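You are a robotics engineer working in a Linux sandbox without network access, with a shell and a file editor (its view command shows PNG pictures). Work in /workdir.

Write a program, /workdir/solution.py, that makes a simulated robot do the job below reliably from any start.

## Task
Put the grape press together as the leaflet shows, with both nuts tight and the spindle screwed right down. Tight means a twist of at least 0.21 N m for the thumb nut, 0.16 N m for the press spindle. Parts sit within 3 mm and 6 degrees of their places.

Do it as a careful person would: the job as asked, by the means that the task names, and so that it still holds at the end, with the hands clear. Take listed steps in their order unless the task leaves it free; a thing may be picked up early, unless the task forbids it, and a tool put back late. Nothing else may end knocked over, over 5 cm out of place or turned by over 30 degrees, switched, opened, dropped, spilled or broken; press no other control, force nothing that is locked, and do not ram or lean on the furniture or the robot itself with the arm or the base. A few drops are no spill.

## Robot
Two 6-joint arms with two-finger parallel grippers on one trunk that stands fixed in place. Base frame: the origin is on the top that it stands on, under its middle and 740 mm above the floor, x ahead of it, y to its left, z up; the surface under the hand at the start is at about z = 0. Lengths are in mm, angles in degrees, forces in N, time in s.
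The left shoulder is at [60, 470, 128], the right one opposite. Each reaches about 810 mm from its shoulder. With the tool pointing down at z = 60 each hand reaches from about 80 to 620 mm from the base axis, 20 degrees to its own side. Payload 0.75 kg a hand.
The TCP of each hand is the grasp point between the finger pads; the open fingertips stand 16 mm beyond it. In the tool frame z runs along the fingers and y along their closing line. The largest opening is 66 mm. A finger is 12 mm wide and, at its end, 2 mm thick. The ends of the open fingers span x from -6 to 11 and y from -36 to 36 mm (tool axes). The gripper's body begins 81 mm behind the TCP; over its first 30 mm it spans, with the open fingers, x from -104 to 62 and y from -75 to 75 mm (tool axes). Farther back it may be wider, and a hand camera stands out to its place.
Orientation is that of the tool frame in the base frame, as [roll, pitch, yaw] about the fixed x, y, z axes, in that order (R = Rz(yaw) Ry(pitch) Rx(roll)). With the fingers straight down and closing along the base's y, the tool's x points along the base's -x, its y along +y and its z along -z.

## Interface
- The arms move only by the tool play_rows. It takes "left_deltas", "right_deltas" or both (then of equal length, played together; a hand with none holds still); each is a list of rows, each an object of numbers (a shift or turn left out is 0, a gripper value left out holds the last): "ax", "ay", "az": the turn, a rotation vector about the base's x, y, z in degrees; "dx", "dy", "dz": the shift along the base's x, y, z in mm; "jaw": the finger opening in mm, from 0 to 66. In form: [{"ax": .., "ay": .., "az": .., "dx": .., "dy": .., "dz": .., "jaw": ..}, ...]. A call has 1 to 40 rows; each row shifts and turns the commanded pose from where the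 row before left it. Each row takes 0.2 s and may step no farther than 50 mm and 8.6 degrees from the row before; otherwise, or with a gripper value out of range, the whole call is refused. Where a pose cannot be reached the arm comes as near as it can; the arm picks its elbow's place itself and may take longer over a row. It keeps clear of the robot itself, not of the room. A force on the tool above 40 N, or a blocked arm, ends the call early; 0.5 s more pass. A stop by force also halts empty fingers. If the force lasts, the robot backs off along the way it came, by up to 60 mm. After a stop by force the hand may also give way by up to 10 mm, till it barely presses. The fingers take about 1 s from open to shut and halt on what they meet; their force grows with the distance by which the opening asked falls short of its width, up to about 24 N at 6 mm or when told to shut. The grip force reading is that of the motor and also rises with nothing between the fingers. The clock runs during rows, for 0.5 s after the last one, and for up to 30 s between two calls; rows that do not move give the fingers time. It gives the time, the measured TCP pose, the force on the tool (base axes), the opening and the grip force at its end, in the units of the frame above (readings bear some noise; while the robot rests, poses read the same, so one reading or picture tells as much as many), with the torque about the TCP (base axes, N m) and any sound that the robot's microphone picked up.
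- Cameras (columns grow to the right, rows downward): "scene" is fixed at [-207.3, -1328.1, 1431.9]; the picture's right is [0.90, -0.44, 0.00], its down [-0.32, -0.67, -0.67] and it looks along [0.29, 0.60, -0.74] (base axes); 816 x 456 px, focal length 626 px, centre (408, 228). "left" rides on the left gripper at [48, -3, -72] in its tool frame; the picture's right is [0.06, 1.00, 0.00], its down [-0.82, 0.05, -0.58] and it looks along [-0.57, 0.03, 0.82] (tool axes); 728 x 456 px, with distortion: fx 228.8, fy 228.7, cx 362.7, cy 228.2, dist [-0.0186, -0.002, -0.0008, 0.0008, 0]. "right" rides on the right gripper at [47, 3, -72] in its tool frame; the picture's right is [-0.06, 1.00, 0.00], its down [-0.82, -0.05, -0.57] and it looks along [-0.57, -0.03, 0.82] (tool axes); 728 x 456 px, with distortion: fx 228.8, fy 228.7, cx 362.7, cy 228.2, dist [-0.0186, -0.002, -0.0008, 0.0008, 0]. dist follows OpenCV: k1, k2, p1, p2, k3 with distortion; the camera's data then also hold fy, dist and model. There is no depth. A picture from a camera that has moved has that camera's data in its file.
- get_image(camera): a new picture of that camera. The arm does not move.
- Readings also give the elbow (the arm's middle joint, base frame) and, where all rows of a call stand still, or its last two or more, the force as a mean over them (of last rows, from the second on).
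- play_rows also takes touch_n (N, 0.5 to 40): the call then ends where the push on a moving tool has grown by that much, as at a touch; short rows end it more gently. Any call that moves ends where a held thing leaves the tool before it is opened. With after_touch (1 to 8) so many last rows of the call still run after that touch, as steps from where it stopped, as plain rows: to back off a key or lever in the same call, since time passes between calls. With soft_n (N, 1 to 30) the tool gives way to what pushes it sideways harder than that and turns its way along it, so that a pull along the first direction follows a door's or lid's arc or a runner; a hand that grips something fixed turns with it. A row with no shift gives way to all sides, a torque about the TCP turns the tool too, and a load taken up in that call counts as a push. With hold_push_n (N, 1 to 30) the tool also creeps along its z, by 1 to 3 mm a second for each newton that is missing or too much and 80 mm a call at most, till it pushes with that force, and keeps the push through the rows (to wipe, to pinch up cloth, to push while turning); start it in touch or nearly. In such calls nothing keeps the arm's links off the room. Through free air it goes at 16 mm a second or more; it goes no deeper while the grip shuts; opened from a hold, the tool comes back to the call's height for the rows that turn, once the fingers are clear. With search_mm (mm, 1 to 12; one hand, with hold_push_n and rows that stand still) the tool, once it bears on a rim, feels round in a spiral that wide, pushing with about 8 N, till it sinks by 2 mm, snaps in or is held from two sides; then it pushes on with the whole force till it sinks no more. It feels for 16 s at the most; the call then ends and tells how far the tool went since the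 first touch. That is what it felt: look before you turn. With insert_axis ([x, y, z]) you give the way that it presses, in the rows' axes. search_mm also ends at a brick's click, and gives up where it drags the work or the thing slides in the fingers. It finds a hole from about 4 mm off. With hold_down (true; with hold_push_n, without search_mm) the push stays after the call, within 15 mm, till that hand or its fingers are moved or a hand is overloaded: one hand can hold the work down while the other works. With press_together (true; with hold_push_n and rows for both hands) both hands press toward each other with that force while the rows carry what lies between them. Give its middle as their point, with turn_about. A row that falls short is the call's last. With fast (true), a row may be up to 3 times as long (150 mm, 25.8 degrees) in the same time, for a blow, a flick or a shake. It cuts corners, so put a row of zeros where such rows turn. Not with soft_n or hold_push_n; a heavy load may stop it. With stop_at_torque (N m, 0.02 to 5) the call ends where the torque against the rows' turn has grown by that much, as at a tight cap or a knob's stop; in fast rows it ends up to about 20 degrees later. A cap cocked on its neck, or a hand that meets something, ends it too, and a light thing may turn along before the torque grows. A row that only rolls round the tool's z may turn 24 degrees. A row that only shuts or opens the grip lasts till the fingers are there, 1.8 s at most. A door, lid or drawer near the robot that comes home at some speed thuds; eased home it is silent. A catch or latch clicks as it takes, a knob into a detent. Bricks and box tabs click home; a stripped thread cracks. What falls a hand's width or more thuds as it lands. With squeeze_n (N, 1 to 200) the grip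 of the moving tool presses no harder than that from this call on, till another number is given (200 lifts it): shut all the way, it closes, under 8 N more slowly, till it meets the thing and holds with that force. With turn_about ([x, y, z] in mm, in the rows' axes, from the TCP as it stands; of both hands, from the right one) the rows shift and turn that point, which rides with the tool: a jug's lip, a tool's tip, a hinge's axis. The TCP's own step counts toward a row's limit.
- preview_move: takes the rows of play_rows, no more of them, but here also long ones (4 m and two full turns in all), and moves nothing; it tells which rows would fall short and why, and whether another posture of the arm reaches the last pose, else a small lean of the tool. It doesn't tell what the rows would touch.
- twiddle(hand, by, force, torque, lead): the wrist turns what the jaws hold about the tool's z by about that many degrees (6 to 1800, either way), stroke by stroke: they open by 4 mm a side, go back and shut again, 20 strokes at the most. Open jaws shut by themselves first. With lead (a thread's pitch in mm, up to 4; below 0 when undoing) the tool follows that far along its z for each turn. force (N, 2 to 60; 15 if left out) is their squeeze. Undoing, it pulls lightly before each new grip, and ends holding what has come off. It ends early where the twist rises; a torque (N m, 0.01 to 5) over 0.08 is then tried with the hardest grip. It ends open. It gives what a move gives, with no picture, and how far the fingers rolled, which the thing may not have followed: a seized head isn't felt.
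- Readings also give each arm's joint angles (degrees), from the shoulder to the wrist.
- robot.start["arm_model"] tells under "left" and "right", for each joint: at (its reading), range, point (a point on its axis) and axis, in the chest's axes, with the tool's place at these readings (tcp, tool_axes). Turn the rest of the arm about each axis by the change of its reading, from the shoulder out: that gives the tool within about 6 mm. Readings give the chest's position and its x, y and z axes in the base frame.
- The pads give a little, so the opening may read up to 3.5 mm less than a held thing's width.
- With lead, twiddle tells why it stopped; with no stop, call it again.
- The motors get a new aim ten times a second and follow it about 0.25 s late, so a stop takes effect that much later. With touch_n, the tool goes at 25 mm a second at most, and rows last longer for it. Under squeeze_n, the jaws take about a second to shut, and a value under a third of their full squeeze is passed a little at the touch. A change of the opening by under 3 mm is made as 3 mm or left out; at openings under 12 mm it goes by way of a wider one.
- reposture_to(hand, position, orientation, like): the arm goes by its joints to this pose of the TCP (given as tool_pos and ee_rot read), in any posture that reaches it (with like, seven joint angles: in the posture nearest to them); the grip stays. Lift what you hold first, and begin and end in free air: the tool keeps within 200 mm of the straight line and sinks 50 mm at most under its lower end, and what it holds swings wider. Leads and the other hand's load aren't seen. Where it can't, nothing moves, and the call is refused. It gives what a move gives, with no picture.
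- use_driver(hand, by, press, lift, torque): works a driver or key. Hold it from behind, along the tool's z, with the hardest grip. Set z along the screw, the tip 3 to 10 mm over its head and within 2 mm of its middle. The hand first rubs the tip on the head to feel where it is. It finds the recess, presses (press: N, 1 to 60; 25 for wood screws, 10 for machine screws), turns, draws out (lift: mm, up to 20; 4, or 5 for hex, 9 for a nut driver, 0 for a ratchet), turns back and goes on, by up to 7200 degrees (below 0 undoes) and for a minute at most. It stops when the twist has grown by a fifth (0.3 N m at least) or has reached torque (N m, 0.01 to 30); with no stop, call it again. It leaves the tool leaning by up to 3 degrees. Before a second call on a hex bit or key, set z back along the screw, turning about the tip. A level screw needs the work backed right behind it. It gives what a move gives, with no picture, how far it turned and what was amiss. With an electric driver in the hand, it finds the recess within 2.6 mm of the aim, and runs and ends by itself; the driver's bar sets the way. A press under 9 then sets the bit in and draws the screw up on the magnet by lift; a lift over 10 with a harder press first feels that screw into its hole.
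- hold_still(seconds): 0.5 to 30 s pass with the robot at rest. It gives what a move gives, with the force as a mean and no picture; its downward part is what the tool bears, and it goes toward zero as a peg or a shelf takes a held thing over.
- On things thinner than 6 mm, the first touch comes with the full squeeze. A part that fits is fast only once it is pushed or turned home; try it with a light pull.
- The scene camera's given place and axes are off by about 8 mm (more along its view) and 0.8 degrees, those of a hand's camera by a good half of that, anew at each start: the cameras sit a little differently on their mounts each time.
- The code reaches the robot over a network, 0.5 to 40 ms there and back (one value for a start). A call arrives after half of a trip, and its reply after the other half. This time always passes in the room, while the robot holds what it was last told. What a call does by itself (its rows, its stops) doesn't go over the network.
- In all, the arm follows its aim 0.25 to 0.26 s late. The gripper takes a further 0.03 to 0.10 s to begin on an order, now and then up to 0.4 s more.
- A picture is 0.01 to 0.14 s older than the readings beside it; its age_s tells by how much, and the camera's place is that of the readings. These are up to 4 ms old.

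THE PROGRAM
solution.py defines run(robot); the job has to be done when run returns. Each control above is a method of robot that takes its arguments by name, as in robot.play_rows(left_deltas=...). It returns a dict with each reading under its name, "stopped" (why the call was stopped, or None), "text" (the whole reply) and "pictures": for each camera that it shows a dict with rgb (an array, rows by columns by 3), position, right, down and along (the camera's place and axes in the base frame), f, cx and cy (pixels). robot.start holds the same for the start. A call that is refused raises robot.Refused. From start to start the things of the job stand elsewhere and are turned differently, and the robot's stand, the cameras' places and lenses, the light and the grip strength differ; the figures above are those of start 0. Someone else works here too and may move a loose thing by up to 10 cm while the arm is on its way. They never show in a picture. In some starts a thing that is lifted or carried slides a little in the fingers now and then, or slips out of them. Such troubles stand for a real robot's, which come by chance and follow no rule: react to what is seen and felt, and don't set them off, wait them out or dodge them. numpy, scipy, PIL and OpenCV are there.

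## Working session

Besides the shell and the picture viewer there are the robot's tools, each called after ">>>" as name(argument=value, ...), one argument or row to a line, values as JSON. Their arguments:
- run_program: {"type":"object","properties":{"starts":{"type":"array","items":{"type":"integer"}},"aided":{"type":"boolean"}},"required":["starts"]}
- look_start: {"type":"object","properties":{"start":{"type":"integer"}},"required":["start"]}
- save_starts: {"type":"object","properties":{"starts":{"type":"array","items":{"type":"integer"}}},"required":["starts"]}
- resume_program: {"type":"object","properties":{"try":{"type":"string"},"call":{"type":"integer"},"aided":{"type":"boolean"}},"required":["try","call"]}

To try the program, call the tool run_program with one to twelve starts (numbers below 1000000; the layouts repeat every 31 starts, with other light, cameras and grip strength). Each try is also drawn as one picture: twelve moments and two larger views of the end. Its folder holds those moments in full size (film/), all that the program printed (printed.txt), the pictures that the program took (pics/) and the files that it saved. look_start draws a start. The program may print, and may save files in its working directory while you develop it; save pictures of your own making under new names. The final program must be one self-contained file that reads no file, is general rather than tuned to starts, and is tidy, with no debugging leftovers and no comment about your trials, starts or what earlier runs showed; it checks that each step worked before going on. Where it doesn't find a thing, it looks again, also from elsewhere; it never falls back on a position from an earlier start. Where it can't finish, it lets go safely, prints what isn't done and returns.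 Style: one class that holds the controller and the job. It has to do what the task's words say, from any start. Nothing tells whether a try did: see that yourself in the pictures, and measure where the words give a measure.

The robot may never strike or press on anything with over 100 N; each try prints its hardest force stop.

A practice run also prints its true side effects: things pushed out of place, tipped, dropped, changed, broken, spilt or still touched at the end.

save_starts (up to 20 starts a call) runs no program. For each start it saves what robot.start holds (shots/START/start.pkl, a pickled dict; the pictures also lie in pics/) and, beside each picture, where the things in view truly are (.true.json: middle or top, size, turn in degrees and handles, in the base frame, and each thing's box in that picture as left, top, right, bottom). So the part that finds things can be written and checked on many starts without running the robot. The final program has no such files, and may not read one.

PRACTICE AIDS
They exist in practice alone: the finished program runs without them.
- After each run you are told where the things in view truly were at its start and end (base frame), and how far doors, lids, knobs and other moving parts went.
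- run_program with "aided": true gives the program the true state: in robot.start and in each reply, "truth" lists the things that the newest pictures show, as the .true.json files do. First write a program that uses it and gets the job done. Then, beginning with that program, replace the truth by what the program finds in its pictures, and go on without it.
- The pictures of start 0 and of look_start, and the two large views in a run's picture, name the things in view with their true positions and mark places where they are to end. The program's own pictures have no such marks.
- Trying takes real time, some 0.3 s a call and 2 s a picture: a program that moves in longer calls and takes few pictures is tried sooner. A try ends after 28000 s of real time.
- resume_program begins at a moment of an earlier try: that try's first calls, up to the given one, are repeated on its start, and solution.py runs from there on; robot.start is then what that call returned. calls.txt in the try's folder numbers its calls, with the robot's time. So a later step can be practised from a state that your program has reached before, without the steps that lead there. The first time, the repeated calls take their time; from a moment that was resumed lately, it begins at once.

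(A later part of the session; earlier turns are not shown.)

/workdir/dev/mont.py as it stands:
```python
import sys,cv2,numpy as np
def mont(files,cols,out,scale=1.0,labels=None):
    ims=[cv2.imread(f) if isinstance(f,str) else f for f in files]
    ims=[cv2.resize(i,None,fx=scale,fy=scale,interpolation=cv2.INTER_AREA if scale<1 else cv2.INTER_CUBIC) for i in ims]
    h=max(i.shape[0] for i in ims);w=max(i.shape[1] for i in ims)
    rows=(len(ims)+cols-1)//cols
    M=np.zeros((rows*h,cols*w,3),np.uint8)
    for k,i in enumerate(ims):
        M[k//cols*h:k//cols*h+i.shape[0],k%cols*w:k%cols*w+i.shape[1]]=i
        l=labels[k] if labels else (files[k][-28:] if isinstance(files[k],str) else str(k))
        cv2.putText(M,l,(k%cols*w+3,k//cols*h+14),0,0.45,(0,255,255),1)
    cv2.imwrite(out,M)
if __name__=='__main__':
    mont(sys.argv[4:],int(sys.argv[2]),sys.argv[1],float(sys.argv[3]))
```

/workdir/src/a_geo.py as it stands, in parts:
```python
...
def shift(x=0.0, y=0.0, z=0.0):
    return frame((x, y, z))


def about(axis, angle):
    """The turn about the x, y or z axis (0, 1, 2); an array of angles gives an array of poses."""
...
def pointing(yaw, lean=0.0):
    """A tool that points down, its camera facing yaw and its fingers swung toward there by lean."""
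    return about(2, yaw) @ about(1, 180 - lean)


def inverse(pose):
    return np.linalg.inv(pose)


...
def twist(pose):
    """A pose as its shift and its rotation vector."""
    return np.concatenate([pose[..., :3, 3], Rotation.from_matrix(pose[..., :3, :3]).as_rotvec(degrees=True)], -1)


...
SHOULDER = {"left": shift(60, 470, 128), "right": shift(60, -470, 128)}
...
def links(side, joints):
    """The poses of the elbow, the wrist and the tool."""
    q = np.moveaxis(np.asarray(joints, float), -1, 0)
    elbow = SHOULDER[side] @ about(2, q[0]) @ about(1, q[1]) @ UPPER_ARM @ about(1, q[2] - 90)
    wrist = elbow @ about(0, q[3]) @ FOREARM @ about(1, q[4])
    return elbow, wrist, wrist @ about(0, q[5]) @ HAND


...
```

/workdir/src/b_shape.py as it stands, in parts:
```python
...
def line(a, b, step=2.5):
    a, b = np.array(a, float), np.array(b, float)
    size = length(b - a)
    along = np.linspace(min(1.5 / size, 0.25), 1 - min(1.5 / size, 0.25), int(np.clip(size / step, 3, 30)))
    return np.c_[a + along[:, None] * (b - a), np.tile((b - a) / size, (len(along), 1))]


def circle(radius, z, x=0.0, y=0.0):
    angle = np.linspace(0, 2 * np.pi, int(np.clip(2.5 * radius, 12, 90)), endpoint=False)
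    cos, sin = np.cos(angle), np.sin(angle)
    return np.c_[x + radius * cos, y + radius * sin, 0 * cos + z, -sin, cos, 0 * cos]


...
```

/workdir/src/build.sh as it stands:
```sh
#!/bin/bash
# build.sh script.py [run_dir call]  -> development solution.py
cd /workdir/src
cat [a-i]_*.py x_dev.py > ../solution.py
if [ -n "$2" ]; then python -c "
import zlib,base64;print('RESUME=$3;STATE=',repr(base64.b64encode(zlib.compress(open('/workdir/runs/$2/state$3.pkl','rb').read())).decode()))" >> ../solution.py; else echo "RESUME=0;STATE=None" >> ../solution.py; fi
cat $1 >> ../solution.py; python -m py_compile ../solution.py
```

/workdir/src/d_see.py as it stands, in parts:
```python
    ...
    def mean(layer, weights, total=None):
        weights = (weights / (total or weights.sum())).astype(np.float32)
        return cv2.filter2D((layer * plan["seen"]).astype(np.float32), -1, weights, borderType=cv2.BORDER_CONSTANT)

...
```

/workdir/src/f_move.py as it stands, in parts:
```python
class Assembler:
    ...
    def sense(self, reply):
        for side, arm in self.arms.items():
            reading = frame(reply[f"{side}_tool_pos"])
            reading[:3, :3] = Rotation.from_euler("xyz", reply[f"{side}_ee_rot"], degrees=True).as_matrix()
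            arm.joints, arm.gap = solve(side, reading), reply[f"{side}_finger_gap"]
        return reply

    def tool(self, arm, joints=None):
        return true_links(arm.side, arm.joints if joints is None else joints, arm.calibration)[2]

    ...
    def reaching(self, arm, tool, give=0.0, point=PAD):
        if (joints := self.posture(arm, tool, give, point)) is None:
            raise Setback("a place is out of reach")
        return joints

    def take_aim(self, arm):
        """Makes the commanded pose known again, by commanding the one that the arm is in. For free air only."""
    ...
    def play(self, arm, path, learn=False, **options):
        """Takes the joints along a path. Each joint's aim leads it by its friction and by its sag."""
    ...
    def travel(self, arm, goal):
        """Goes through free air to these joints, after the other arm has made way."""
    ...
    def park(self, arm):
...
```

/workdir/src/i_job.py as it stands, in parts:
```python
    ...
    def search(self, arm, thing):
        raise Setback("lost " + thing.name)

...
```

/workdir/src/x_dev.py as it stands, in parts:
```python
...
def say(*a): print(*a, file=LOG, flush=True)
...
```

```bash
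cd /workdir/dev; cat > plot.py <<'E'
import numpy as np,cv2
def panel(series,w=320,h=260,title='',lim=None):
    """series: list of (x,y,color,line?)"""
    X=np.concatenate([s[0] for s in series]);Y=np.concatenate([s[1] for s in series])
    x0,x1,y0,y1=lim or (X.min(),X.max(),Y.min(),Y.max());dx=(x1-x0)*.05+1e-6;dy=(y1-y0)*.05+1e-6;x0-=dx;x1+=dx;y0-=dy;y1+=dy
    im=np.full((h,w,3),255,np.uint8);P=lambda x,y:(int(30+(x-x0)/(x1-x0)*(w-35)),int(h-18-(y-y0)/(y1-y0)*(h-32)))
    def ticks(a,b):
        s=10**np.floor(np.log10((b-a)/3));s*=next(k for k in(1,2,5,10) if (b-a)/(s*k)<8);return np.arange(np.ceil(a/s),b/s)*s
    for t in ticks(x0,x1): cv2.line(im,P(t,y0),P(t,y1),(150,)*3 if abs(t)<1e-9 else (225,)*3);cv2.putText(im,f'{t:g}',(P(t,0)[0]-10,h-4),0,.35,(0,0,0))
    for t in ticks(y0,y1): cv2.line(im,P(x0,t),P(x1,t),(150,)*3 if abs(t)<1e-9 else (225,)*3);cv2.putText(im,f'{t:g}',(0,P(0,t)[1]+3),0,.35,(0,0,0))
    for x,y,c,l in series:
        p=[P(a,b) for a,b in zip(x,y)]
        for k,u in enumerate(p):
            cv2.circle(im,u,2,c,-1 if l else 1)
            if l and k: cv2.line(im,p[k-1],u,c,1,cv2.LINE_AA)
    cv2.putText(im,title,(35,11),0,.4,(0,0,0));return im
def grid(P,cols,f='/workdir/tmp/a.png'):
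    P=P+[P[0]*0+255]*(-len(P)%cols);cv2.imwrite(f,np.vstack([np.hstack(P[k:k+cols]) for k in range(0,len(P),cols)]))
E
cat > j1.py <<'E'
from lib import *
from plot import *
P=[]
R=[[j for j in pickle.load(open(f'../runs/{run}/joints.pkl','rb')) if j['side']=='right' and len(j['aims'])==1] for run in('019_start0','019_start31')]
for p in range(4):
    for k in range(6):
        ser=[]
        for J,col in zip(R,((255,0,0),(0,0,255))):
            S=J[54*p:54*p+54];a=np.array([j['a'] for j in S]);q=np.array([j['q'] for j in S]);m=a[:40,k].mean()
            ser+=[(a[:40,k]-m,q[:40,k]-m,col,1),(a[40:,k]-m,q[40:,k]-m,col,0)]
        P.append(panel(ser,title=f'j{k} q={q[0,k]:.0f}',w=280,h=250))
grid(P,6)
E
python j1.py
```

```text
(no output)
```

View /workdir/tmp/a.png

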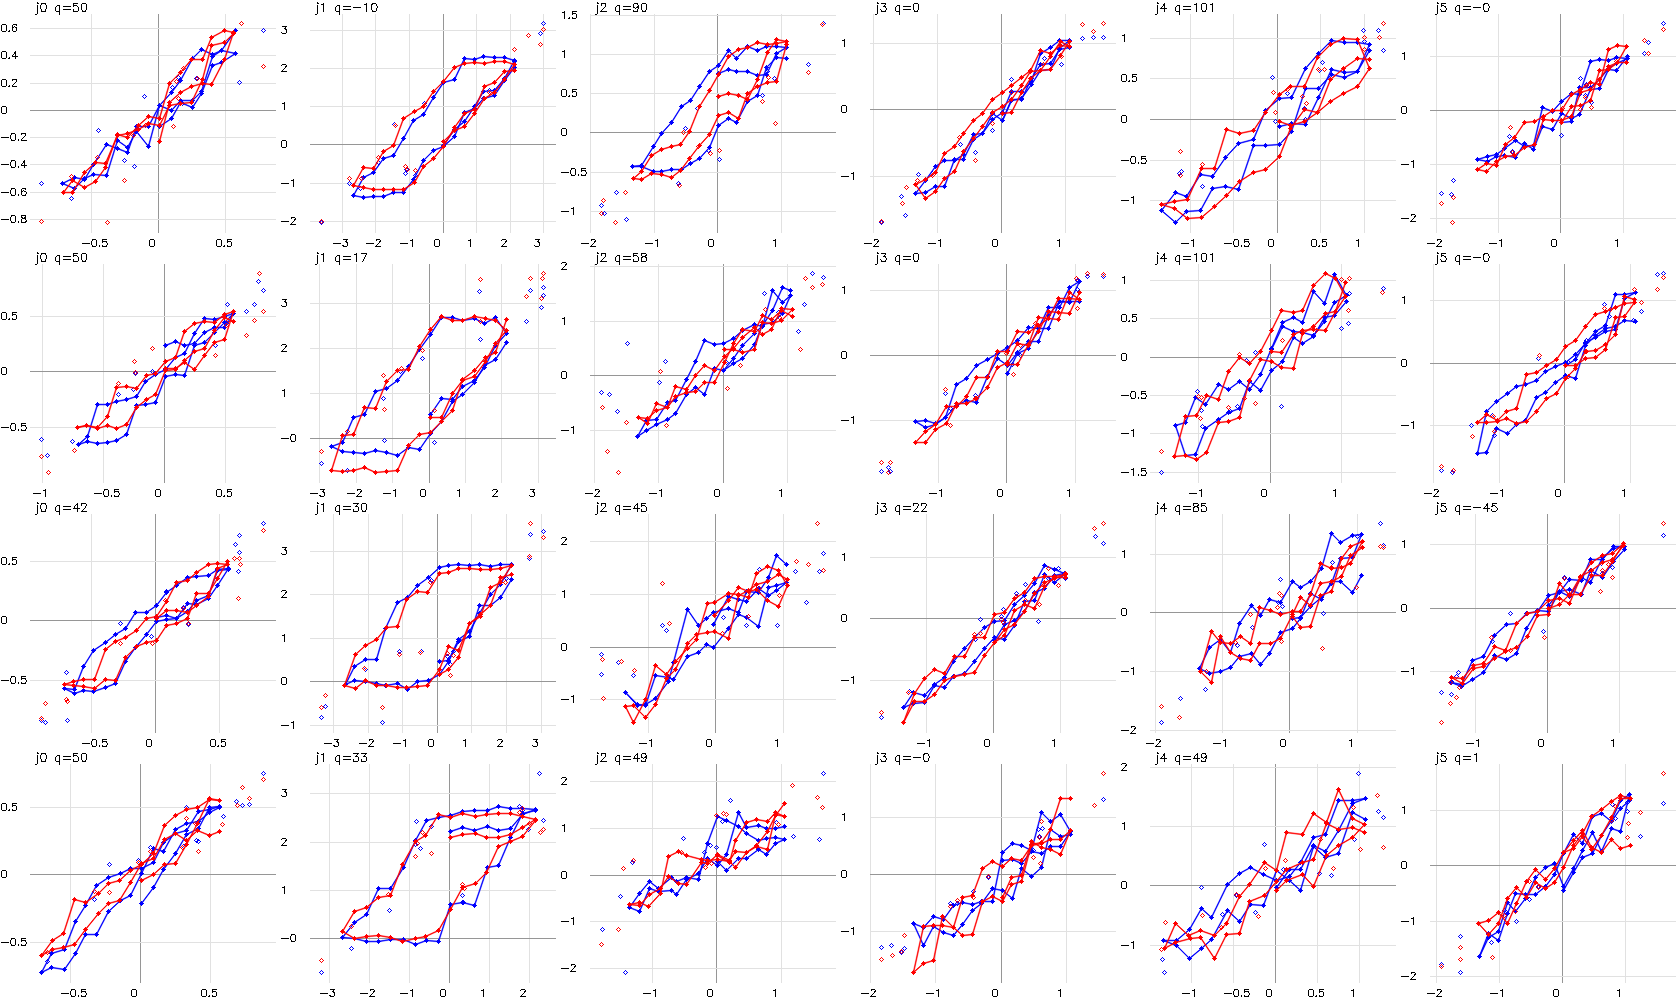

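```bash
cd /workdir/dev; cat > j2.py <<'E'
from lib import *
import re
J=[j for j in pickle.load(open(f'../runs/019_start0/joints.pkl','rb')) if j['side']=='right' and len(j['aims'])==1]
tr={int(l.split()[0]):l for l in open('../runs/019_start0/trace.txt')}
for j in J[162:162+30]:
    l=tr[j['n']];rq=np.array(re.search(r'q \[(.*?)\]',l).group(1).split(),float)
    T=links('right',j['q'])[2];A=links('right',j['a'])[2]
    print(j['n'],'q-a',j['q']-j['a'],'read-solve',rq-j['q'],'tcp-cmd',(T-A)[:3,3],j['F'],j['T'])
E
python j2.py
```

```text
173 q-a [-0.22  2.19  0.26  0.22 -0.05 -0.46] read-solve [-0.01  0.25 -0.4  -0.06  0.25 -0.03] tcp-cmd [  4.9   2.9 -27.1] [10.6, 12.2, 6.7] [-0.24, 0.15, 0.0]
174 q-a [-0.18  1.96 -0.05  0.09  0.09 -0.29] read-solve [-0.02  0.17 -0.13  0.03  0.06 -0.07] tcp-cmd [  4.5   2.5 -22.4] [8.3, 9.8, 4.6] [-0.02, -0.09, 0.01]
175 q-a [-0.12  1.62  0.01 -0.13 -0.03 -0.17] read-solve [-0.06  0.22 -0.27  0.1   0.15 -0.13] tcp-cmd [  3.9   2.  -18.6] [3.2, 3.1, 0.1] [0.08, -0.15, 0.02]
176 q-a [-0.09  1.38 -0.1  -0.05  0.22 -0.25] read-solve [ 0.03  0.05 -0.09 -0.12 -0.06  0.09] tcp-cmd [  2.8   1.5 -15.6] [-2.5, -4.0, -2.5] [0.22, -0.1, 0.02]
177 q-a [-0.03  1.02 -0.11 -0.24 -0.01 -0.07] read-solve [-0.02  0.23 -0.26 -0.09  0.14  0.07] tcp-cmd [  2.4   1.4 -10.8] [0.3, -0.3, 1.6] [0.16, -0.13, 0.03]
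178 q-a [-0.07  0.75 -0.33 -0.25  0.17  0.05] read-solve [-0.06  0.19 -0.16 -0.02  0.1  -0.11] tcp-cmd [ 2.3  0.5 -6.4] [0.9, 2.3, 3.3] [-0.02, -0.12, -0.01]
179 q-a [ 0.01  0.75 -0.24 -0.43  0.46  0.26] read-solve [-0.02  0.2  -0.3  -0.    0.14 -0.06] tcp-cmd [ 1.4  0.1 -7.9] [-5.1, -7.0, -2.1] [0.15, -0.2, -0.02]
180 q-a [-0.06  0.54 -0.29 -0.3   0.4   0.23] read-solve [-0.02  0.19 -0.08  0.02  0.05 -0.08] tcp-cmd [ 1.6 -0.4 -5. ] [1.2, 2.1, 4.1] [-0.15, 0.02, -0.01]
181 q-a [-0.    0.87 -0.11  0.14  0.51 -0.31] read-solve [-0.    0.17 -0.13 -0.07  0.09  0.  ] tcp-cmd [  0.3   0.9 -10.4] [-8.5, -8.6, -3.6] [0.15, -0.21, 0.03]
182 q-a [ 0.06  1.17  0.01  0.19  0.69 -0.1 ] read-solve [ 0.02  0.16 -0.21  0.04  0.09 -0.16] tcp-cmd [ -0.3   1.5 -15.3] [-6.5, -7.1, -5.0] [0.17, -0.15, -0.03]
183 q-a [ 0.    1.52  0.09  0.47  0.28 -0.36] read-solve [ 0.05  0.13 -0.06 -0.    0.05 -0.04] tcp-cmd [  0.7   2.9 -18.8] [4.9, 6.9, 3.9] [-0.16, 0.24, 0.0]
184 q-a [ 0.06  1.72  0.42 -0.04  0.36  0.13] read-solve [-0.02  0.21 -0.3   0.06  0.11 -0.09] tcp-cmd [  1.2   2.3 -23.9] [2.6, 3.4, 0.5] [-0.17, 0.11, 0.0]
185 q-a [ 0.07  2.02  0.7   0.2   0.08 -0.03] read-solve [-0.05  0.22 -0.25  0.07  0.04 -0.07] tcp-cmd [  1.2   3.6 -28.8] [9.6, 12.2, 3.8] [-0.16, 0.2, 0.01]
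186 q-a [ 0.    2.3   1.01  0.38 -0.01 -0.21] read-solve [-0.01  0.13 -0.29  0.03  0.06 -0.04] tcp-cmd [  1.8   3.8 -34.3] [-1.9, -1.5, -5.1] [0.21, -0.16, 0.01]
187 q-a [ 0.04  2.51  1.22  0.37  0.07 -0.38] read-solve [ 0.03  0.23 -0.36 -0.1   0.14 -0.02] tcp-cmd [  1.6   4.2 -38.6] [1.3, 1.2, -3.3] [0.01, 0.11, -0.01]
188 q-a [ 0.12  2.77  0.82 -0.33  0.32  0.18] read-solve [ 0.04  0.16 -0.21  0.06  0.04 -0.14] tcp-cmd [  3.    4.3 -39.1] [-0.5, 0.0, -4.1] [0.08, -0.02, 0.05]
189 q-a [ 0.16  3.02  0.19 -0.17  0.6   0.23] read-solve [-0.03  0.11 -0.23  0.16  0.02 -0.15] tcp-cmd [  3.1   5.8 -37.8] [0.3, 1.6, -3.7] [0.0, -0.05, -0.01]
190 q-a [ 0.21  2.88  0.4  -0.09  0.63  0.22] read-solve [ 0.01  0.24 -0.26  0.02  0.12 -0.07] tcp-cmd [  2.2   6.  -37.9] [1.7, 3.0, -2.4] [-0.07, 0.22, 0.0]
191 q-a [ 0.23  2.63  0.47  0.1   0.6  -0.01] read-solve [ 0.07  0.19 -0.18 -0.13  0.1   0.11] tcp-cmd [  1.4   6.2 -35.5] [7.0, 7.0, 1.9] [-0.22, 0.27, -0.01]
192 q-a [ 0.17  2.52  0.67  0.18  0.21 -0.08] read-solve [ 0.01  0.23 -0.28  0.03  0.16 -0.07] tcp-cmd [  2.2   6.3 -34.7] [9.2, 10.6, 4.1] [-0.15, 0.25, 0.01]
193 q-a [0.12 2.8  0.61 0.1  0.48 0.21] read-solve [ 0.03  0.14 -0.14 -0.02  0.01 -0.02] tcp-cmd [  3.1   6.2 -38.2] [-1.8, -0.7, -5.0] [0.19, -0.16, 0.0]
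194 q-a [-0.    2.57  0.91  0.31  0.3  -0.16] read-solve [ 0.03  0.26 -0.29 -0.08  0.16 -0.  ] tcp-cmd [  3.6   5.4 -37.4] [1.0, 2.5, -2.5] [0.12, -0.01, 0.02]
195 q-a [ 0.05  2.7   0.8   0.26  0.26 -0.11] read-solve [-0.03  0.24 -0.34  0.11  0.15 -0.09] tcp-cmd [  3.8   6.4 -38. ] [-0.8, -0.3, -4.9] [0.03, 0.02, 0.04]
196 q-a [-0.01  2.69  0.66  0.47  0.4  -0.3 ] read-solve [ 0.    0.24 -0.24  0.05  0.16 -0.05] tcp-cmd [  4.    6.4 -37.1] [3.7, 4.4, -0.5] [-0.21, 0.26, -0.01]
197 q-a [-0.05  2.38  0.41 -0.06  0.16 -0.04] read-solve [-0.03  0.16 -0.24  0.03  0.04 -0.06] tcp-cmd [  5.1   4.9 -30.9] [6.8, 8.5, 3.1] [-0.19, 0.14, -0.05]
198 q-a [-0.15  2.    0.76  0.12 -0.2  -0.32] read-solve [-0.02  0.23 -0.23 -0.1   0.05  0.06] tcp-cmd [  5.    3.7 -28.3] [7.3, 7.6, 2.6] [-0.11, 0.05, 0.04]
199 q-a [-0.11  1.71  0.56 -0.13 -0.19  0.02] read-solve [-0.03  0.22 -0.28  0.01  0.08 -0.03] tcp-cmd [  4.6   2.9 -23.4] [1.3, -0.1, -1.6] [0.16, -0.23, 0.0]
200 q-a [-0.04  1.46  0.38 -0.34 -0.15  0.24] read-solve [ 0.02  0.09 -0.19  0.05  0.03 -0.09] tcp-cmd [  3.9   2.5 -19.3] [5.1, 5.1, 2.1] [0.17, -0.17, 0.02]
201 q-a [-0.13  1.14  0.21 -0.29  0.14  0.06] read-solve [ 0.03  0.08 -0.11 -0.14 -0.05  0.14] tcp-cmd [  3.6   0.8 -15.1] [-0.4, -1.1, -1.3] [0.22, -0.17, 0.03]
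202 q-a [-0.03  0.73  0.36 -0.2  -0.19 -0.08] read-solve [-0.05  0.19 -0.32  0.12  0.24 -0.17] tcp-cmd [  2.1   1.1 -10.7] [3.5, 3.6, 3.7] [0.0, 0.01, 0.03]
```

```bash
cd /workdir/src; cat > s2.py <<'E'
def script(d):
    L, R = d.arms['left'], d.arms['right']
    for arm in d.arms.values():
        d.take_aim(arm); d.play(arm, np.linspace(arm.joints, arm.joints + (0, -7, 0, 0, 4, 0), 4)[1:])
    d.park(L)
    np.set_printoptions(precision=2)
    T = SHOULDER['right'] @ about(2, 50) @ shift(560, 0, 270 - 128) @ pointing(0, 30)
    d.travel(R, d.reaching(R, T)); q0 = R.joints.copy(); T0 = d.tool(R)
    def show(tag, r):
        d.sense(r); say(tag, R.joints - q0, twist(d.tool(R) @ inverse(T0))[3:], (d.tool(R) - T0)[:3, 3], r['right_force'], r['right_ft_torque'], r['time'])
    for k in range(5): show('zero', d.robot.play_rows(right_deltas=[{}]))
    for k in range(10): show('tiny', d.robot.play_rows(right_deltas=[{'dx': .1 * (-1) ** k}]))
    for k in range(5): show('zero', d.robot.play_rows(right_deltas=[{}]))
    for k in range(8): show('tiny+0', d.robot.play_rows(right_deltas=[{'dx': .1 * (-1) ** k}, {}, {}]))
    for k in range(8): show('touch', d.robot.play_rows(right_deltas=[{'dx': .1 * (-1) ** k}], touch_n=35))
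    for k in range(8): show('there-back', d.robot.play_rows(right_deltas=[{'dx': 5}, {'dx': -5}]))
    def rep(a):
        p = links('right', a)[2]
        return d.robot.reposture_to(hand='right', position=p[:3, 3].tolist(), orientation=Rotation.from_matrix(p[:3, :3]).as_euler('xyz', degrees=True).tolist())
    a = R.aim.copy()
    for k in range(6): show('rep same', rep(a))
    u = np.array([.08, .3, .15, .15, .15, .15])
    for s in [1] * 8 + [-1] * 16:
        a = a + s * u; show(f'rep {s}', rep(a))
E
./build.sh s2.py
```

```text
(no output)
```

>>> run_program(
  starts=[0],
)

```text
start 0: the program ran to its end; ended at 72 s after 81 calls; force stops 0; side effects: none; picture: runs/020_start0/film.png
truly, at the start (base frame, mm): grape press pan middle [370.0, -117.0, 94.0], turned -95.0 degrees; drain board middle [478.0, -384.0, 17.0], turned 18.0 degrees; oak stave middle [191.0, 150.0, 51.0], turned -55.0 degrees; oak stave middle [218.0, 112.0, 51.0], turned -55.0 degrees; oak stave middle [244.0, 75.0, 51.0], turned -55.0 degrees; oak stave middle [235.0, 181.0, 51.0], turned -55.0 degrees; oak stave middle [262.0, 143.0, 51.0], turned -55.0 degrees; oak stave middle [288.0, 106.0, 51.0], turned -55.0 degrees; oak stave middle [293.0, -326.0, 51.0], turned -78.0 degrees; oak stave middle [303.0, -370.0, 51.0], turned -78.0 degrees; oak stave middle [313.0, -415.0, 51.0], turned -78.0 degrees; oak stave middle [346.0, -314.0, 51.0], turned -78.0 degrees; oak stave middle [356.0, -359.0, 51.0], turned -78.0 degrees; oak stave middle [366.0, -404.0, 51.0], turned -78.0 degrees; basket hoop middle [458.0, 128.0, 9.0], turned -90.0 degrees; pressing plate middle [428.0, -632.0, 43.0], turned 34.0 degrees
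truly, at the end (base frame, mm): grape press pan middle [370.0, -117.0, 94.0], turned -95.0 degrees; drain board middle [478.0, -384.0, 17.0], turned 18.0 degrees; oak stave middle [191.0, 150.0, 51.0], turned -55.0 degrees; oak stave middle [218.0, 112.0, 51.0], turned -55.0 degrees; oak stave middle [244.0, 75.0, 51.0], turned -55.0 degrees; oak stave middle [235.0, 181.0, 51.0], turned -55.0 degrees; oak stave middle [262.0, 143.0, 51.0], turned -55.0 degrees; oak stave middle [288.0, 106.0, 51.0], turned -55.0 degrees; oak stave middle [293.0, -326.0, 51.0], turned -78.0 degrees; oak stave middle [303.0, -370.0, 51.0], turned -78.0 degrees; oak stave middle [313.0, -415.0, 51.0], turned -78.0 degrees; oak stave middle [346.0, -314.0, 51.0], turned -78.0 degrees; oak stave middle [356.0, -359.0, 51.0], turned -78.0 degrees; oak stave middle [366.0, -404.0, 51.0], turned -78.0 degrees; basket hoop middle [458.0, 128.0, 9.0], turned -90.0 degrees; pressing plate middle [428.0, -632.0, 43.0], turned 34.0 degrees
```

```bash
cd /workdir/runs/020_start0; grep -v reposture_to log.txt; grep reposture log.txt | tail -2
```

```text
zero [ 0.01  0.02 -0.06 -0.    0.03  0.01] [ 0. -0.  0.] [0.  0.1 0.1] [-5.7, -6.9, -2.5] [-0.21, 0.19, 0.0] 14.2
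zero [ 0.01 -0.01  0.02 -0.01 -0.12  0.01] [ 0.08 -0.06  0.  ] [0.1 0.3 0.1] [-5.1, -6.7, -2.9] [-0.19, 0.16, 0.02] 14.9
zero [ 0.02  0.02 -0.03 -0.01 -0.08  0.02] [ 0.08 -0.06  0.  ] [0.1 0.4 0.2] [-4.0, -7.0, -2.7] [-0.21, 0.17, 0.02] 15.6
zero [ 0.03  0.04 -0.07 -0.01 -0.07  0.03] [ 0.08 -0.06  0.  ] [0.1 0.5 0.2] [-4.0, -6.4, -1.8] [-0.18, 0.14, 0.03] 16.3
zero [ 0.05  0.09 -0.13 -0.03 -0.06  0.06] [ 0.08 -0.06  0.  ] [0.1 0.8 0.1] [-5.0, -4.5, -2.0] [-0.17, 0.17, 0.03] 17.1
tiny [ 0.06  0.11 -0.16 -0.03 -0.05  0.06] [ 0.08 -0.06  0.  ] [0.1 0.9 0.1] [-2.9, -5.0, -1.7] [-0.23, 0.15, 0.02] 17.8
tiny [ 0.07  0.17 -0.25 -0.03 -0.02  0.07] [ 0.08 -0.06  0.  ] [0.2 1.1 0.1] [-4.0, -4.5, -0.5] [-0.18, 0.2, 0.02] 18.5
tiny [ 0.08  0.1  -0.11 -0.04 -0.19  0.08] [ 0.15 -0.13  0.  ] [0.2 1.2 0.1] [-2.9, -4.7, -0.7] [-0.19, 0.16, 0.03] 19.2
tiny [ 0.16  0.12 -0.19 -0.02 -0.23  0.23] [ 0.29 -0.13 -0.05] [-0.2  2.   0.5] [-0.2, -2.0, 1.9] [-0.2, 0.21, 0.01] 19.9
tiny [ 0.17  0.16 -0.23  0.02 -0.23  0.14] [ 0.29 -0.13  0.05] [-0.3  2.3  0.4] [0.8, 0.2, 3.0] [-0.19, 0.23, -0.01] 20.7
tiny [ 0.18  0.17 -0.21  0.02 -0.26  0.15] [ 0.29 -0.13  0.05] [-0.3  2.4  0.2] [1.1, 0.3, 2.6] [-0.18, 0.22, -0.01] 21.4
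tiny [ 0.18  0.17 -0.18  0.02 -0.28  0.15] [ 0.29 -0.13  0.05] [-0.3  2.4  0.1] [0.9, -0.6, 1.6] [-0.19, 0.15, 0.02] 22.1
tiny [ 0.18  0.17 -0.14  0.01 -0.34  0.16] [ 0.29 -0.13  0.05] [-0.3  2.5 -0.2] [-0.6, 0.1, 1.7] [-0.16, 0.18, 0.03] 22.9
tiny [ 0.18  0.17 -0.11  0.01 -0.36  0.16] [ 0.29 -0.13  0.05] [-0.3  2.5 -0.3] [0.2, 0.9, 2.3] [-0.21, 0.18, 0.02] 23.6
tiny [ 0.18  0.16 -0.06  0.01 -0.4   0.16] [ 0.29 -0.13  0.05] [-0.3  2.5 -0.5] [0.9, 1.0, 2.6] [-0.16, 0.16, -0.01] 24.3
zero [ 0.18  0.15 -0.    0.01 -0.45  0.16] [ 0.29 -0.13  0.05] [-0.3  2.5 -0.7] [0.5, 0.7, 2.3] [-0.2, 0.09, -0.02] 25.0
zero [ 0.18  0.15 -0.03  0.01 -0.42  0.16] [ 0.29 -0.13  0.05] [-0.3  2.5 -0.6] [-0.9, 0.4, 2.5] [-0.2, 0.15, 0.02] 25.7
zero [ 0.18  0.27 -0.23  0.01 -0.24  0.16] [ 0.21 -0.06  0.05] [-0.2  2.6 -0.7] [0.5, 1.0, 2.2] [-0.13, 0.11, -0.01] 26.5
zero [ 0.18  0.26 -0.18  0.01 -0.29  0.16] [ 0.21 -0.06  0.05] [-0.2  2.6 -0.9] [-0.4, 0.4, 1.4] [-0.17, 0.15, 0.0] 27.2
zero [ 0.18  0.26 -0.15  0.01 -0.31  0.15] [ 0.21 -0.06  0.05] [-0.2  2.6 -1. ] [0.5, -0.3, 1.9] [-0.12, 0.1, 0.0] 27.9
tiny+0 [ 0.18  0.23  0.01  0.01 -0.44  0.15] [ 0.21 -0.06  0.05] [-0.2  2.6 -1.6] [-0.4, -0.5, 1.6] [-0.13, 0.11, 0.04] 29.0
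tiny+0 [ 0.18  0.23  0.04  0.01 -0.46  0.15] [ 0.21 -0.06  0.05] [-0.2  2.6 -1.7] [0.1, -0.7, 0.9] [-0.11, 0.13, 0.01] 30.2
tiny+0 [ 0.18  0.22  0.09  0.01 -0.51  0.15] [ 0.21 -0.06  0.05] [-0.2  2.6 -1.9] [0.1, -0.3, 1.3] [-0.12, 0.1, -0.01] 31.3
tiny+0 [ 0.21  0.27  0.2   0.   -0.58  0.18] [0.13 0.   0.05] [-0.3  2.8 -3.1] [3.7, 5.1, 5.1] [-0.23, 0.21, 0.06] 32.4
tiny+0 [ 0.21  0.26  0.28  0.   -0.64  0.18] [0.13 0.   0.05] [-0.3  2.8 -3.4] [3.4, 4.6, 3.8] [-0.19, 0.19, 0.02] 33.5
tiny+0 [ 0.2   0.32  0.17  0.01 -0.49  0.17] [0.06 0.07 0.05] [-0.3  2.7 -3.5] [4.1, 3.0, 4.4] [-0.22, 0.21, 0.02] 34.7
tiny+0 [ 0.2   0.32  0.17  0.01 -0.49  0.17] [0.06 0.07 0.05] [-0.3  2.7 -3.5] [-2.4, -2.6, -0.8] [-0.06, 0.03, -0.01] 35.8
tiny+0 [ 0.2   0.36  0.11  0.01 -0.47  0.17] [0.06 0.07 0.05] [-0.2  2.8 -3.5] [-2.4, -2.5, -2.3] [-0.01, 0.05, 0.03] 36.9
touch [ 0.2   0.36  0.11  0.01 -0.47  0.17] [0.06 0.07 0.05] [-0.2  2.8 -3.5] [-1.3, -1.0, -0.4] [-0.07, 0.09, -0.01] 37.6
touch [ 0.2   0.36  0.11  0.01 -0.47  0.17] [0.06 0.07 0.05] [-0.2  2.8 -3.5] [-1.5, -1.4, -1.6] [-0.02, 0.05, 0.03] 38.4
touch [ 0.21  0.29  0.25  0.   -0.64  0.18] [0.13 0.   0.05] [-0.2  2.9 -3.5] [-2.7, -4.1, -3.0] [-0.04, 0.01, 0.01] 39.1
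touch [ 0.2   0.31  0.2   0.01 -0.61  0.17] [0.13 0.   0.05] [-0.1  2.9 -3.4] [-3.0, -3.5, -0.7] [-0.03, 0.01, 0.04] 39.8
touch [ 0.2   0.31  0.2   0.01 -0.61  0.17] [0.13 0.   0.05] [-0.1  2.9 -3.4] [-3.1, -3.7, -1.8] [-0.01, 0.0, 0.01] 40.5
touch [ 0.2   0.33  0.17  0.   -0.6   0.18] [0.13 0.   0.05] [-0.1  3.  -3.4] [-2.3, -3.2, -1.4] [0.02, 0.02, 0.01] 41.3
touch [ 0.2   0.33  0.17  0.   -0.6   0.18] [0.13 0.   0.05] [-0.1  3.  -3.4] [-2.6, -3.9, -1.3] [0.0, 0.02, 0.02] 42.0
touch [ 0.2   0.35  0.12  0.01 -0.57  0.17] [0.13 0.   0.05] [ 0.   3.  -3.3] [-2.0, -2.7, -1.0] [0.0, 0.01, 0.0] 42.7
there-back [ 0.17  0.32 -0.04 -0.09 -0.58  0.18] [ 0.23 -0.19  0.  ] [ 0.6  2.9 -1.9] [2.5, 1.5, 1.2] [-0.02, 0.02, 0.01] 43.6
there-back [ 0.11  0.35 -0.21 -0.11 -0.54  0.22] [ 0.31 -0.26 -0.1 ] [ 1.3  2.7 -1.1] [2.8, 3.4, 3.2] [0.01, 0.06, 0.01] 44.6
there-back [ 0.09  0.39 -0.14 -0.05 -0.56  0.09] [ 0.23 -0.19  0.  ] [ 1.3  2.7 -2. ] [3.2, 4.6, 5.5] [-0.18, 0.16, 0.01] 45.5
there-back [ 0.09  0.45 -0.31  0.01 -0.44  0.16] [ 0.29 -0.13 -0.05] [ 1.3  2.9 -1.6] [4.6, 4.6, 4.2] [-0.1, 0.11, 0.01] 46.4
there-back [ 0.09  0.41 -0.04  0.01 -0.57  0.16] [ 0.21 -0.06 -0.05] [ 1.1  2.7 -2.8] [4.6, 5.1, 4.5] [-0.18, 0.16, 0.06] 47.3
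there-back [ 0.09  0.49 -0.15 -0.05 -0.43  0.1 ] [ 0.08 -0.06  0.  ] [ 1.2  2.6 -3. ] [4.5, 5.7, 4.9] [-0.21, 0.2, -0.01] 48.2
there-back [ 0.08  0.47 -0.1  -0.04 -0.48  0.08] [ 0.08 -0.06  0.  ] [ 1.3  2.5 -3.2] [4.8, 4.9, 5.1] [-0.23, 0.18, 0.01] 49.2
there-back [ 0.05  0.46 -0.22  0.03 -0.44  0.12] [ 0.21 -0.06 -0.05] [ 1.4  2.6 -2.3] [4.6, 4.8, 4.0] [-0.1, 0.15, 0.04] 50.1
rep same [ 0.07  0.46 -0.18  0.02 -0.48  0.14] [ 0.21 -0.06 -0.05] [ 1.3  2.7 -2.5] [3.3, 4.1, 3.8] [-0.1, 0.13, 0.03] 50.8
rep same [ 0.08  0.43 -0.1   0.02 -0.54  0.15] [ 0.21 -0.06 -0.05] [ 1.2  2.7 -2.7] [3.5, 3.4, 4.1] [-0.09, 0.1, -0.01] 51.5
rep same [ 0.09  0.43 -0.08  0.06 -0.56  0.06] [ 0.21 -0.06  0.05] [ 1.   2.9 -2.8] [3.4, 3.6, 3.7] [-0.09, 0.05, 0.01] 52.3
rep same [ 0.09  0.51 -0.2   0.06 -0.42  0.06] [0.13 0.   0.05] [ 1.   2.9 -3. ] [3.0, 3.0, 3.5] [-0.08, 0.06, 0.06] 53.0
rep same [ 0.1   0.49 -0.14  0.05 -0.45  0.07] [0.13 0.   0.05] [ 0.9  2.9 -3.1] [2.9, 2.5, 3.5] [-0.1, 0.1, 0.0] 53.7
rep same [ 0.1   0.48 -0.09  0.05 -0.49  0.07] [0.13 0.   0.05] [ 0.9  2.9 -3.3] [2.1, 2.3, 2.2] [-0.07, 0.07, 0.06] 54.5
rep 1 [ 0.23  0.52  0.39 -0.06 -0.6   0.31] [-0.17  0.26 -0.05] [-0.2  3.  -6.7] [4.6, 6.3, 5.6] [-0.33, 0.12, 0.01] 55.2
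rep 1 [ 0.4   0.47  0.52 -0.04 -0.59  0.46] [-0.19  0.39 -0.01] [-1.8  3.8 -7.2] [-3.3, -5.0, -2.5] [0.24, -0.12, -0.03] 55.9
rep 1 [ 0.39  0.49  0.88  0.34 -0.58  0.41] [-0.27  0.92  0.08] [-3.2  3.9 -9.9] [2.9, 3.8, 5.1] [-0.24, 0.14, -0.02] 56.7
rep 1 [ 0.42  1.02  0.96  0.6  -0.39  0.45] [-0.71  1.64  0.12] [ -3.9   4.9 -15.9] [-2.3, -2.3, -1.5] [0.08, -0.17, 0.0] 57.4
rep 1 [ 0.58  1.06  1.39  0.59 -0.46  0.69] [-0.95  1.97  0.06] [ -5.5   5.3 -19.1] [-0.8, -0.8, 1.6] [-0.04, 0.03, 0.03] 58.1
rep 1 [0.64 1.58 1.44 0.84 0.06 0.76] [-1.61  2.89  0.09] [ -7.1   5.6 -25.3] [-7.5, -9.0, -5.9] [0.18, -0.27, 0.0] 58.9
rep 1 [0.68 1.79 1.37 0.93 0.13 0.77] [-1.71  3.09  0.13] [ -7.4   6.3 -26.9] [-2.2, -3.4, 0.0] [0.06, -0.08, 0.05] 59.6
rep 1 [0.76 2.4  1.3  0.97 0.47 1.39] [-2.19  3.89 -0.35] [ -8.    7.  -32.9] [-6.9, -7.4, -3.6] [0.16, -0.23, 0.02] 60.3
rep -1 [0.77 2.37 1.39 0.94 0.32 1.23] [-2.18  3.75 -0.19] [ -7.9   7.2 -33. ] [1.9, 0.2, 1.9] [-0.21, 0.15, 0.0] 61.1
rep -1 [0.77 2.44 1.25 0.94 0.38 1.23] [-2.18  3.75 -0.19] [ -7.7   7.4 -32.9] [-2.0, -0.9, -0.7] [-0.23, 0.17, -0.03] 61.8
rep -1 [0.74 2.39 1.21 0.72 0.28 1.08] [-2.21  3.42 -0.12] [ -6.7   7.  -32. ] [-5.5, -6.4, -5.3] [0.2, -0.06, 0.0] 62.5
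rep -1 [0.75 2.36 1.03 0.4  0.2  1.18] [-2.16  3.02 -0.25] [ -5.5   6.9 -30.4] [-2.2, -1.8, -3.6] [-0.05, 0.08, 0.0] 63.3
rep -1 [0.6  2.38 0.91 0.46 0.01 0.39] [-2.12  2.6   0.32] [ -3.9   6.8 -29.5] [-3.0, -2.6, -3.9] [-0.01, -0.02, 0.01] 64.0
rep -1 [ 0.58  2.34  0.78  0.4  -0.42  0.3 ] [-1.72  2.15  0.37] [ -2.6   7.8 -27.6] [5.3, 7.9, 1.9] [-0.17, 0.19, -0.02] 64.7
rep -1 [ 0.45  2.02  1.    0.26 -0.82  0.4 ] [-1.4   1.76  0.13] [ -1.2   6.8 -25.3] [5.7, 7.2, 2.0] [-0.21, 0.2, 0.01] 65.5
rep -1 [ 0.34  1.96  0.77  0.15 -0.73  0.26] [-1.36  1.49  0.14] [  0.    6.  -23.3] [-0.5, 0.0, -3.6] [0.04, 0.02, -0.01] 66.2
rep -1 [ 0.29  1.37  0.75 -0.05 -1.11  0.09] [-0.77  0.64  0.2 ] [  1.    5.3 -16.7] [5.1, 5.7, 0.8] [-0.18, 0.24, -0.03] 66.9
rep -1 [ 0.26  1.32  0.52 -0.46 -1.04  0.02] [-0.9   0.17  0.17] [  2.4   4.4 -14.8] [0.5, 0.5, -3.3] [-0.03, 0.14, 0.03] 67.7
rep -1 [ 0.05  1.1   0.22 -0.36 -1.13 -0.19] [-0.44 -0.21  0.16] [  4.    3.7 -10.5] [0.5, 0.1, -3.6] [-0.16, 0.06, -0.03] 68.4
rep -1 [ 0.06  0.83 -0.07 -0.78 -1.16 -0.21] [-0.25 -0.93  0.12] [ 5.1  3.  -5.7] [1.6, 2.2, -3.4] [0.04, 0.08, 0.02] 69.1
rep -1 [-0.05  0.38 -0.32 -0.76 -1.37 -0.22] [ 0.44 -1.5   0.01] [6.  2.4 0.8] [6.3, 7.9, 1.8] [-0.24, 0.14, -0.02] 69.9
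rep -1 [-0.09 -0.02 -0.18 -1.06 -1.72 -0.32] [ 0.68 -2.15  0.01] [6.9 1.4 4.4] [3.1, 4.0, 0.4] [-0.12, 0.22, 0.02] 70.6
rep -1 [-0.1  -0.37 -0.17 -1.14 -1.9  -0.99] [ 0.81 -2.8   0.56] [7.  0.9 8.1] [3.4, 5.4, -0.3] [-0.15, 0.23, -0.02] 71.3
rep -1 [-0.34 -0.43 -0.78 -1.14 -1.84 -1.27] [ 1.17 -3.31  0.55] [ 9.4 -0.  12.8] [-1.6, -1.4, -5.9] [0.17, -0.17, -0.03] 72.1
== end call 81 t=72 cpu=1
80 reposture_to  | 
81 reposture_to  | 
```

```bash
cd /workdir/dev; cat > j2.py <<'E'
from lib import *
import re
J=pickle.load(open(f'../runs/020_start0/joints.pkl','rb'))
j=J[-1];print(j['q'],j['a']-j['q'],j['q']-j['q0'],(links('right',j['a'])[2]-links('right',j['q'])[2])[:3,3], twist(links('right',j['a'])[2]@inverse(links('right',j['q'])[2]))[3:])
E
python j2.py; sed -n 6,45p ../runs/020_start0/trace.txt | cut -c 1-200
```

```text
[49.63 22.59 57.15  0.13 71.85 -0.28] [ 0.25 -0.61  0.04 -0.05 -0.94  0.11] [ 37.05  44.14 -41.06   0.27 -32.28   2.07] [-0.9  2.5  7.3] [ 1.15 -0.97  0.15]
6 play_ l 15 d [ 13.5 368.8   7.5   2.1   0.3 -15. ] p [290.6 419.1 297.2] q [ 12.4 -21.3  98.3   0.  103.8  -2.6] F [6.6, -3.3, 5.1] T [-0.05, 0.18, 0.01] g 66.0 0.0 
7 play_ r 16 d [134.4  381.   -35.3   15.63 -24.04  35.04] p [423.  -42.3 259.4] q [49.6 22.8 57.   0.1 71.9 -0.3] F [-7.2, -8.1, -3.5] T [-0.23, 0.17, 0.0] g 66.0 0.1 
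8 play_ r 1 d [0 0 0 0 0 0] p [423.  -42.2 259.5] q [49.7 22.8 56.9  0.1 71.9 -0.3] F [-5.7, -6.9, -2.5] T [-0.21, 0.19, 0.0] g 66.0 0.0 
9 play_ r 1 d [0 0 0 0 0 0] p [423.1 -42.  259.5] q [49.7 22.8 56.9  0.1 71.9 -0.3] F [-5.1, -6.7, -2.9] T [-0.19, 0.16, 0.02] g 66.0 0.1 
10 play_ r 1 d [0 0 0 0 0 0] p [423.1 -41.9 259.6] q [49.7 22.8 56.9  0.1 71.9 -0.3] F [-4.0, -7.0, -2.7] T [-0.21, 0.17, 0.02] g 66.0 0.1 
11 play_ r 1 d [0 0 0 0 0 0] p [423.1 -41.8 259.6] q [49.7 22.8 56.9  0.1 71.9 -0.3] F [-4.0, -6.4, -1.8] T [-0.18, 0.14, 0.03] g 66.0 0.0 
12 play_ r 1 d [0 0 0 0 0 0] p [423.1 -41.5 259.5] q [49.7 22.8 56.9  0.1 71.8 -0.2] F [-5.0, -4.5, -2.0] T [-0.17, 0.17, 0.03] g 66.0 0.0 
13 play_ r 1 d [0.1 0.  0.  0.  0.  0. ] p [423.1 -41.4 259.5] q [49.7 22.8 56.8  0.1 71.8 -0.2] F [-2.9, -5.0, -1.7] T [-0.23, 0.15, 0.02] g 66.0 0.0 
14 play_ r 1 d [-0.1  0.   0.   0.   0.   0. ] p [423.2 -41.2 259.5] q [49.7 22.8 56.8  0.1 71.8 -0.2] F [-4.0, -4.5, -0.5] T [-0.18, 0.2, 0.02] g 66.0 0.0 
15 play_ r 1 d [0.1 0.  0.  0.  0.  0. ] p [423.2 -41.1 259.5] q [49.7 22.9 56.8  0.1 71.8 -0.2] F [-2.9, -4.7, -0.7] T [-0.19, 0.16, 0.03] g 66.0 0.1 
16 play_ r 1 d [-0.1  0.   0.   0.   0.   0. ] p [422.8 -40.3 259.9] q [49.8 22.9 56.8  0.1 71.7 -0.1] F [-0.2, -2.0, 1.9] T [-0.2, 0.21, 0.01] g 66.0 0.0 
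17 play_ r 1 d [0.1 0.  0.  0.  0.  0. ] p [422.7 -40.  259.8] q [49.8 22.9 56.8  0.1 71.6 -0.1] F [0.8, 0.2, 3.0] T [-0.19, 0.23, -0.01] g 66.0 0.0 
18 play_ r 1 d [-0.1  0.   0.   0.   0.   0. ] p [422.7 -39.9 259.6] q [49.8 22.9 56.8  0.1 71.6 -0.1] F [1.1, 0.3, 2.6] T [-0.18, 0.22, -0.01] g 66.0 0.2 
19 play_ r 1 d [0.1 0.  0.  0.  0.  0. ] p [422.7 -39.9 259.5] q [49.8 22.9 56.9  0.1 71.6 -0.1] F [0.9, -0.6, 1.6] T [-0.19, 0.15, 0.02] g 66.0 0.1 
20 play_ r 1 d [-0.1  0.   0.   0.   0.   0. ] p [422.7 -39.8 259.2] q [49.8 22.9 56.9  0.1 71.6 -0.1] F [-0.6, 0.1, 1.7] T [-0.16, 0.18, 0.03] g 66.0 0.0 
21 play_ r 1 d [0.1 0.  0.  0.  0.  0. ] p [422.7 -39.8 259.1] q [49.8 22.9 56.9  0.1 71.6 -0.1] F [0.2, 0.9, 2.3] T [-0.21, 0.18, 0.02] g 66.0 0.1 
22 play_ r 1 d [-0.1  0.   0.   0.   0.   0. ] p [422.7 -39.8 258.9] q [49.8 22.9 56.9  0.1 71.6 -0.1] F [0.9, 1.0, 2.6] T [-0.16, 0.16, -0.01] g 66.0 0.1 
23 play_ r 1 d [0 0 0 0 0 0] p [422.7 -39.8 258.7] q [49.8 22.9 56.9  0.1 71.5 -0.1] F [0.5, 0.7, 2.3] T [-0.2, 0.09, -0.02] g 66.0 0.1 
24 play_ r 1 d [0 0 0 0 0 0] p [422.7 -39.8 258.8] q [49.8 22.9 56.9  0.1 71.5 -0.1] F [-0.9, 0.4, 2.5] T [-0.2, 0.15, 0.02] g 66.0 0.0 
25 play_ r 1 d [0 0 0 0 0 0] p [422.8 -39.7 258.7] q [49.8 22.9 56.9  0.1 71.5 -0.1] F [0.5, 1.0, 2.2] T [-0.13, 0.11, -0.01] g 66.0 0.0 
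26 play_ r 1 d [0 0 0 0 0 0] p [422.8 -39.7 258.5] q [49.8 22.9 57.   0.1 71.5 -0.1] F [-0.4, 0.4, 1.4] T [-0.17, 0.15, 0.0] g 66.0 0.0 
27 play_ r 1 d [0 0 0 0 0 0] p [422.8 -39.7 258.4] q [49.8 23.  57.   0.1 71.5 -0.1] F [0.5, -0.3, 1.9] T [-0.12, 0.1, 0.0] g 66.0 0.0 
28 play_ r 3 d [0.1 0.  0.  0.  0.  0. ] p [422.8 -39.7 257.8] q [49.8 23.  57.   0.1 71.5 -0.1] F [-0.4, -0.5, 1.6] T [-0.13, 0.11, 0.04] g 66.0 0.1 
29 play_ r 3 d [-0.1  0.   0.   0.   0.   0. ] p [422.8 -39.7 257.7] q [49.8 23.  57.   0.1 71.5 -0.1] F [0.1, -0.7, 0.9] T [-0.11, 0.13, 0.01] g 66.0 0.2 
30 play_ r 3 d [0.1 0.  0.  0.  0.  0. ] p [422.8 -39.7 257.5] q [49.8 23.  57.   0.1 71.5 -0.1] F [0.1, -0.3, 1.3] T [-0.12, 0.1, -0.01] g 66.0 0.0 
31 play_ r 3 d [-0.1  0.   0.   0.   0.   0. ] p [422.7 -39.5 256.3] q [49.8 23.  57.2  0.1 71.4 -0.1] F [3.7, 5.1, 5.1] T [-0.23, 0.21, 0.06] g 66.0 0.1 
32 play_ r 3 d [0.1 0.  0.  0.  0.  0. ] p [422.7 -39.5 256. ] q [49.8 23.  57.3  0.1 71.3 -0.1] F [3.4, 4.6, 3.8] T [-0.19, 0.19, 0.02] g 66.0 0.1 
33 play_ r 3 d [-0.1  0.   0.   0.   0.   0. ] p [422.7 -39.6 255.9] q [49.9 23.  57.3  0.1 71.3 -0.1] F [4.1, 3.0, 4.4] T [-0.22, 0.21, 0.02] g 66.0 0.0 
34 play_ r 3 d [0.1 0.  0.  0.  0.  0. ] p [422.7 -39.6 255.9] q [49.9 23.  57.3  0.1 71.3 -0.1] F [-2.4, -2.6, -0.8] T [-0.06, 0.03, -0.01] g 66.0 0.1 
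35 play_ r 3 d [-0.1  0.   0.   0.   0.   0. ] p [422.8 -39.5 255.9] q [49.9 23.  57.3  0.1 71.3 -0.1] F [-2.4, -2.5, -2.3] T [-0.01, 0.05, 0.03] g 66.0 0.1 
36 play_ r 1 d [0.1 0.  0.  0.  0.  0. ] p [422.8 -39.5 255.9] q [49.9 23.  57.3  0.1 71.3 -0.1] F [-1.3, -1.0, -0.4] T [-0.07, 0.09, -0.01] g 66.0 0.0 
37 play_ r 1 d [-0.1  0.   0.   0.   0.   0. ] p [422.8 -39.5 255.9] q [49.9 23.  57.3  0.1 71.3 -0.1] F [-1.5, -1.4, -1.6] T [-0.02, 0.05, 0.03] g 66.0 0.2 
38 play_ r 1 d [0.1 0.  0.  0.  0.  0. ] p [422.8 -39.4 255.9] q [49.9 23.  57.3  0.1 71.3 -0.1] F [-2.7, -4.1, -3.0] T [-0.04, 0.01, 0.01] g 66.0 0.0 
39 play_ r 1 d [-0.1  0.   0.   0.   0.   0. ] p [422.9 -39.4 256. ] q [49.9 23.  57.3  0.1 71.3 -0.1] F [-3.0, -3.5, -0.7] T [-0.03, 0.01, 0.04] g 66.0 0.1 
40 play_ r 1 d [0.1 0.  0.  0.  0.  0. ] p [422.9 -39.4 256. ] q [49.9 23.  57.2  0.1 71.3 -0.1] F [-3.1, -3.7, -1.8] T [-0.01, 0.0, 0.01] g 66.0 0.1 
41 play_ r 1 d [-0.1  0.   0.   0.   0.   0. ] p [422.9 -39.3 256. ] q [49.9 23.  57.2  0.1 71.3 -0.1] F [-2.3, -3.2, -1.4] T [0.02, 0.02, 0.01] g 66.0 0.0 
42 play_ r 1 d [0.1 0.  0.  0.  0.  0. ] p [422.9 -39.3 256. ] q [49.9 23.  57.2  0.1 71.3 -0.1] F [-2.6, -3.9, -1.3] T [0.0, 0.02, 0.02] g 66.0 0.0 
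43 play_ r 1 d [-0.1  0.   0.   0.   0.   0. ] p [423.  -39.3 256.1] q [49.9 23.  57.2  0.1 71.3 -0.1] F [-2.0, -2.7, -1.0] T [0.0, 0.01, 0.0] g 66.0 0.1 
44 play_ r 2 d [0 0 0 0 0 0] p [423.6 -39.4 257.5] q [49.8 23.1 57.   0.1 71.3 -0.1] F [2.5, 1.5, 1.2] T [-0.02, 0.02, 0.01] g 66.0 0.1 
45 play_ r 2 d [0 0 0 0 0 0] p [424.3 -39.6 258.3] q [49.7 23.1 56.8  0.1 71.4 -0.2] F [2.8, 3.4, 3.2] T [0.01, 0.06, 0.01] g 66.0 0.0 
```

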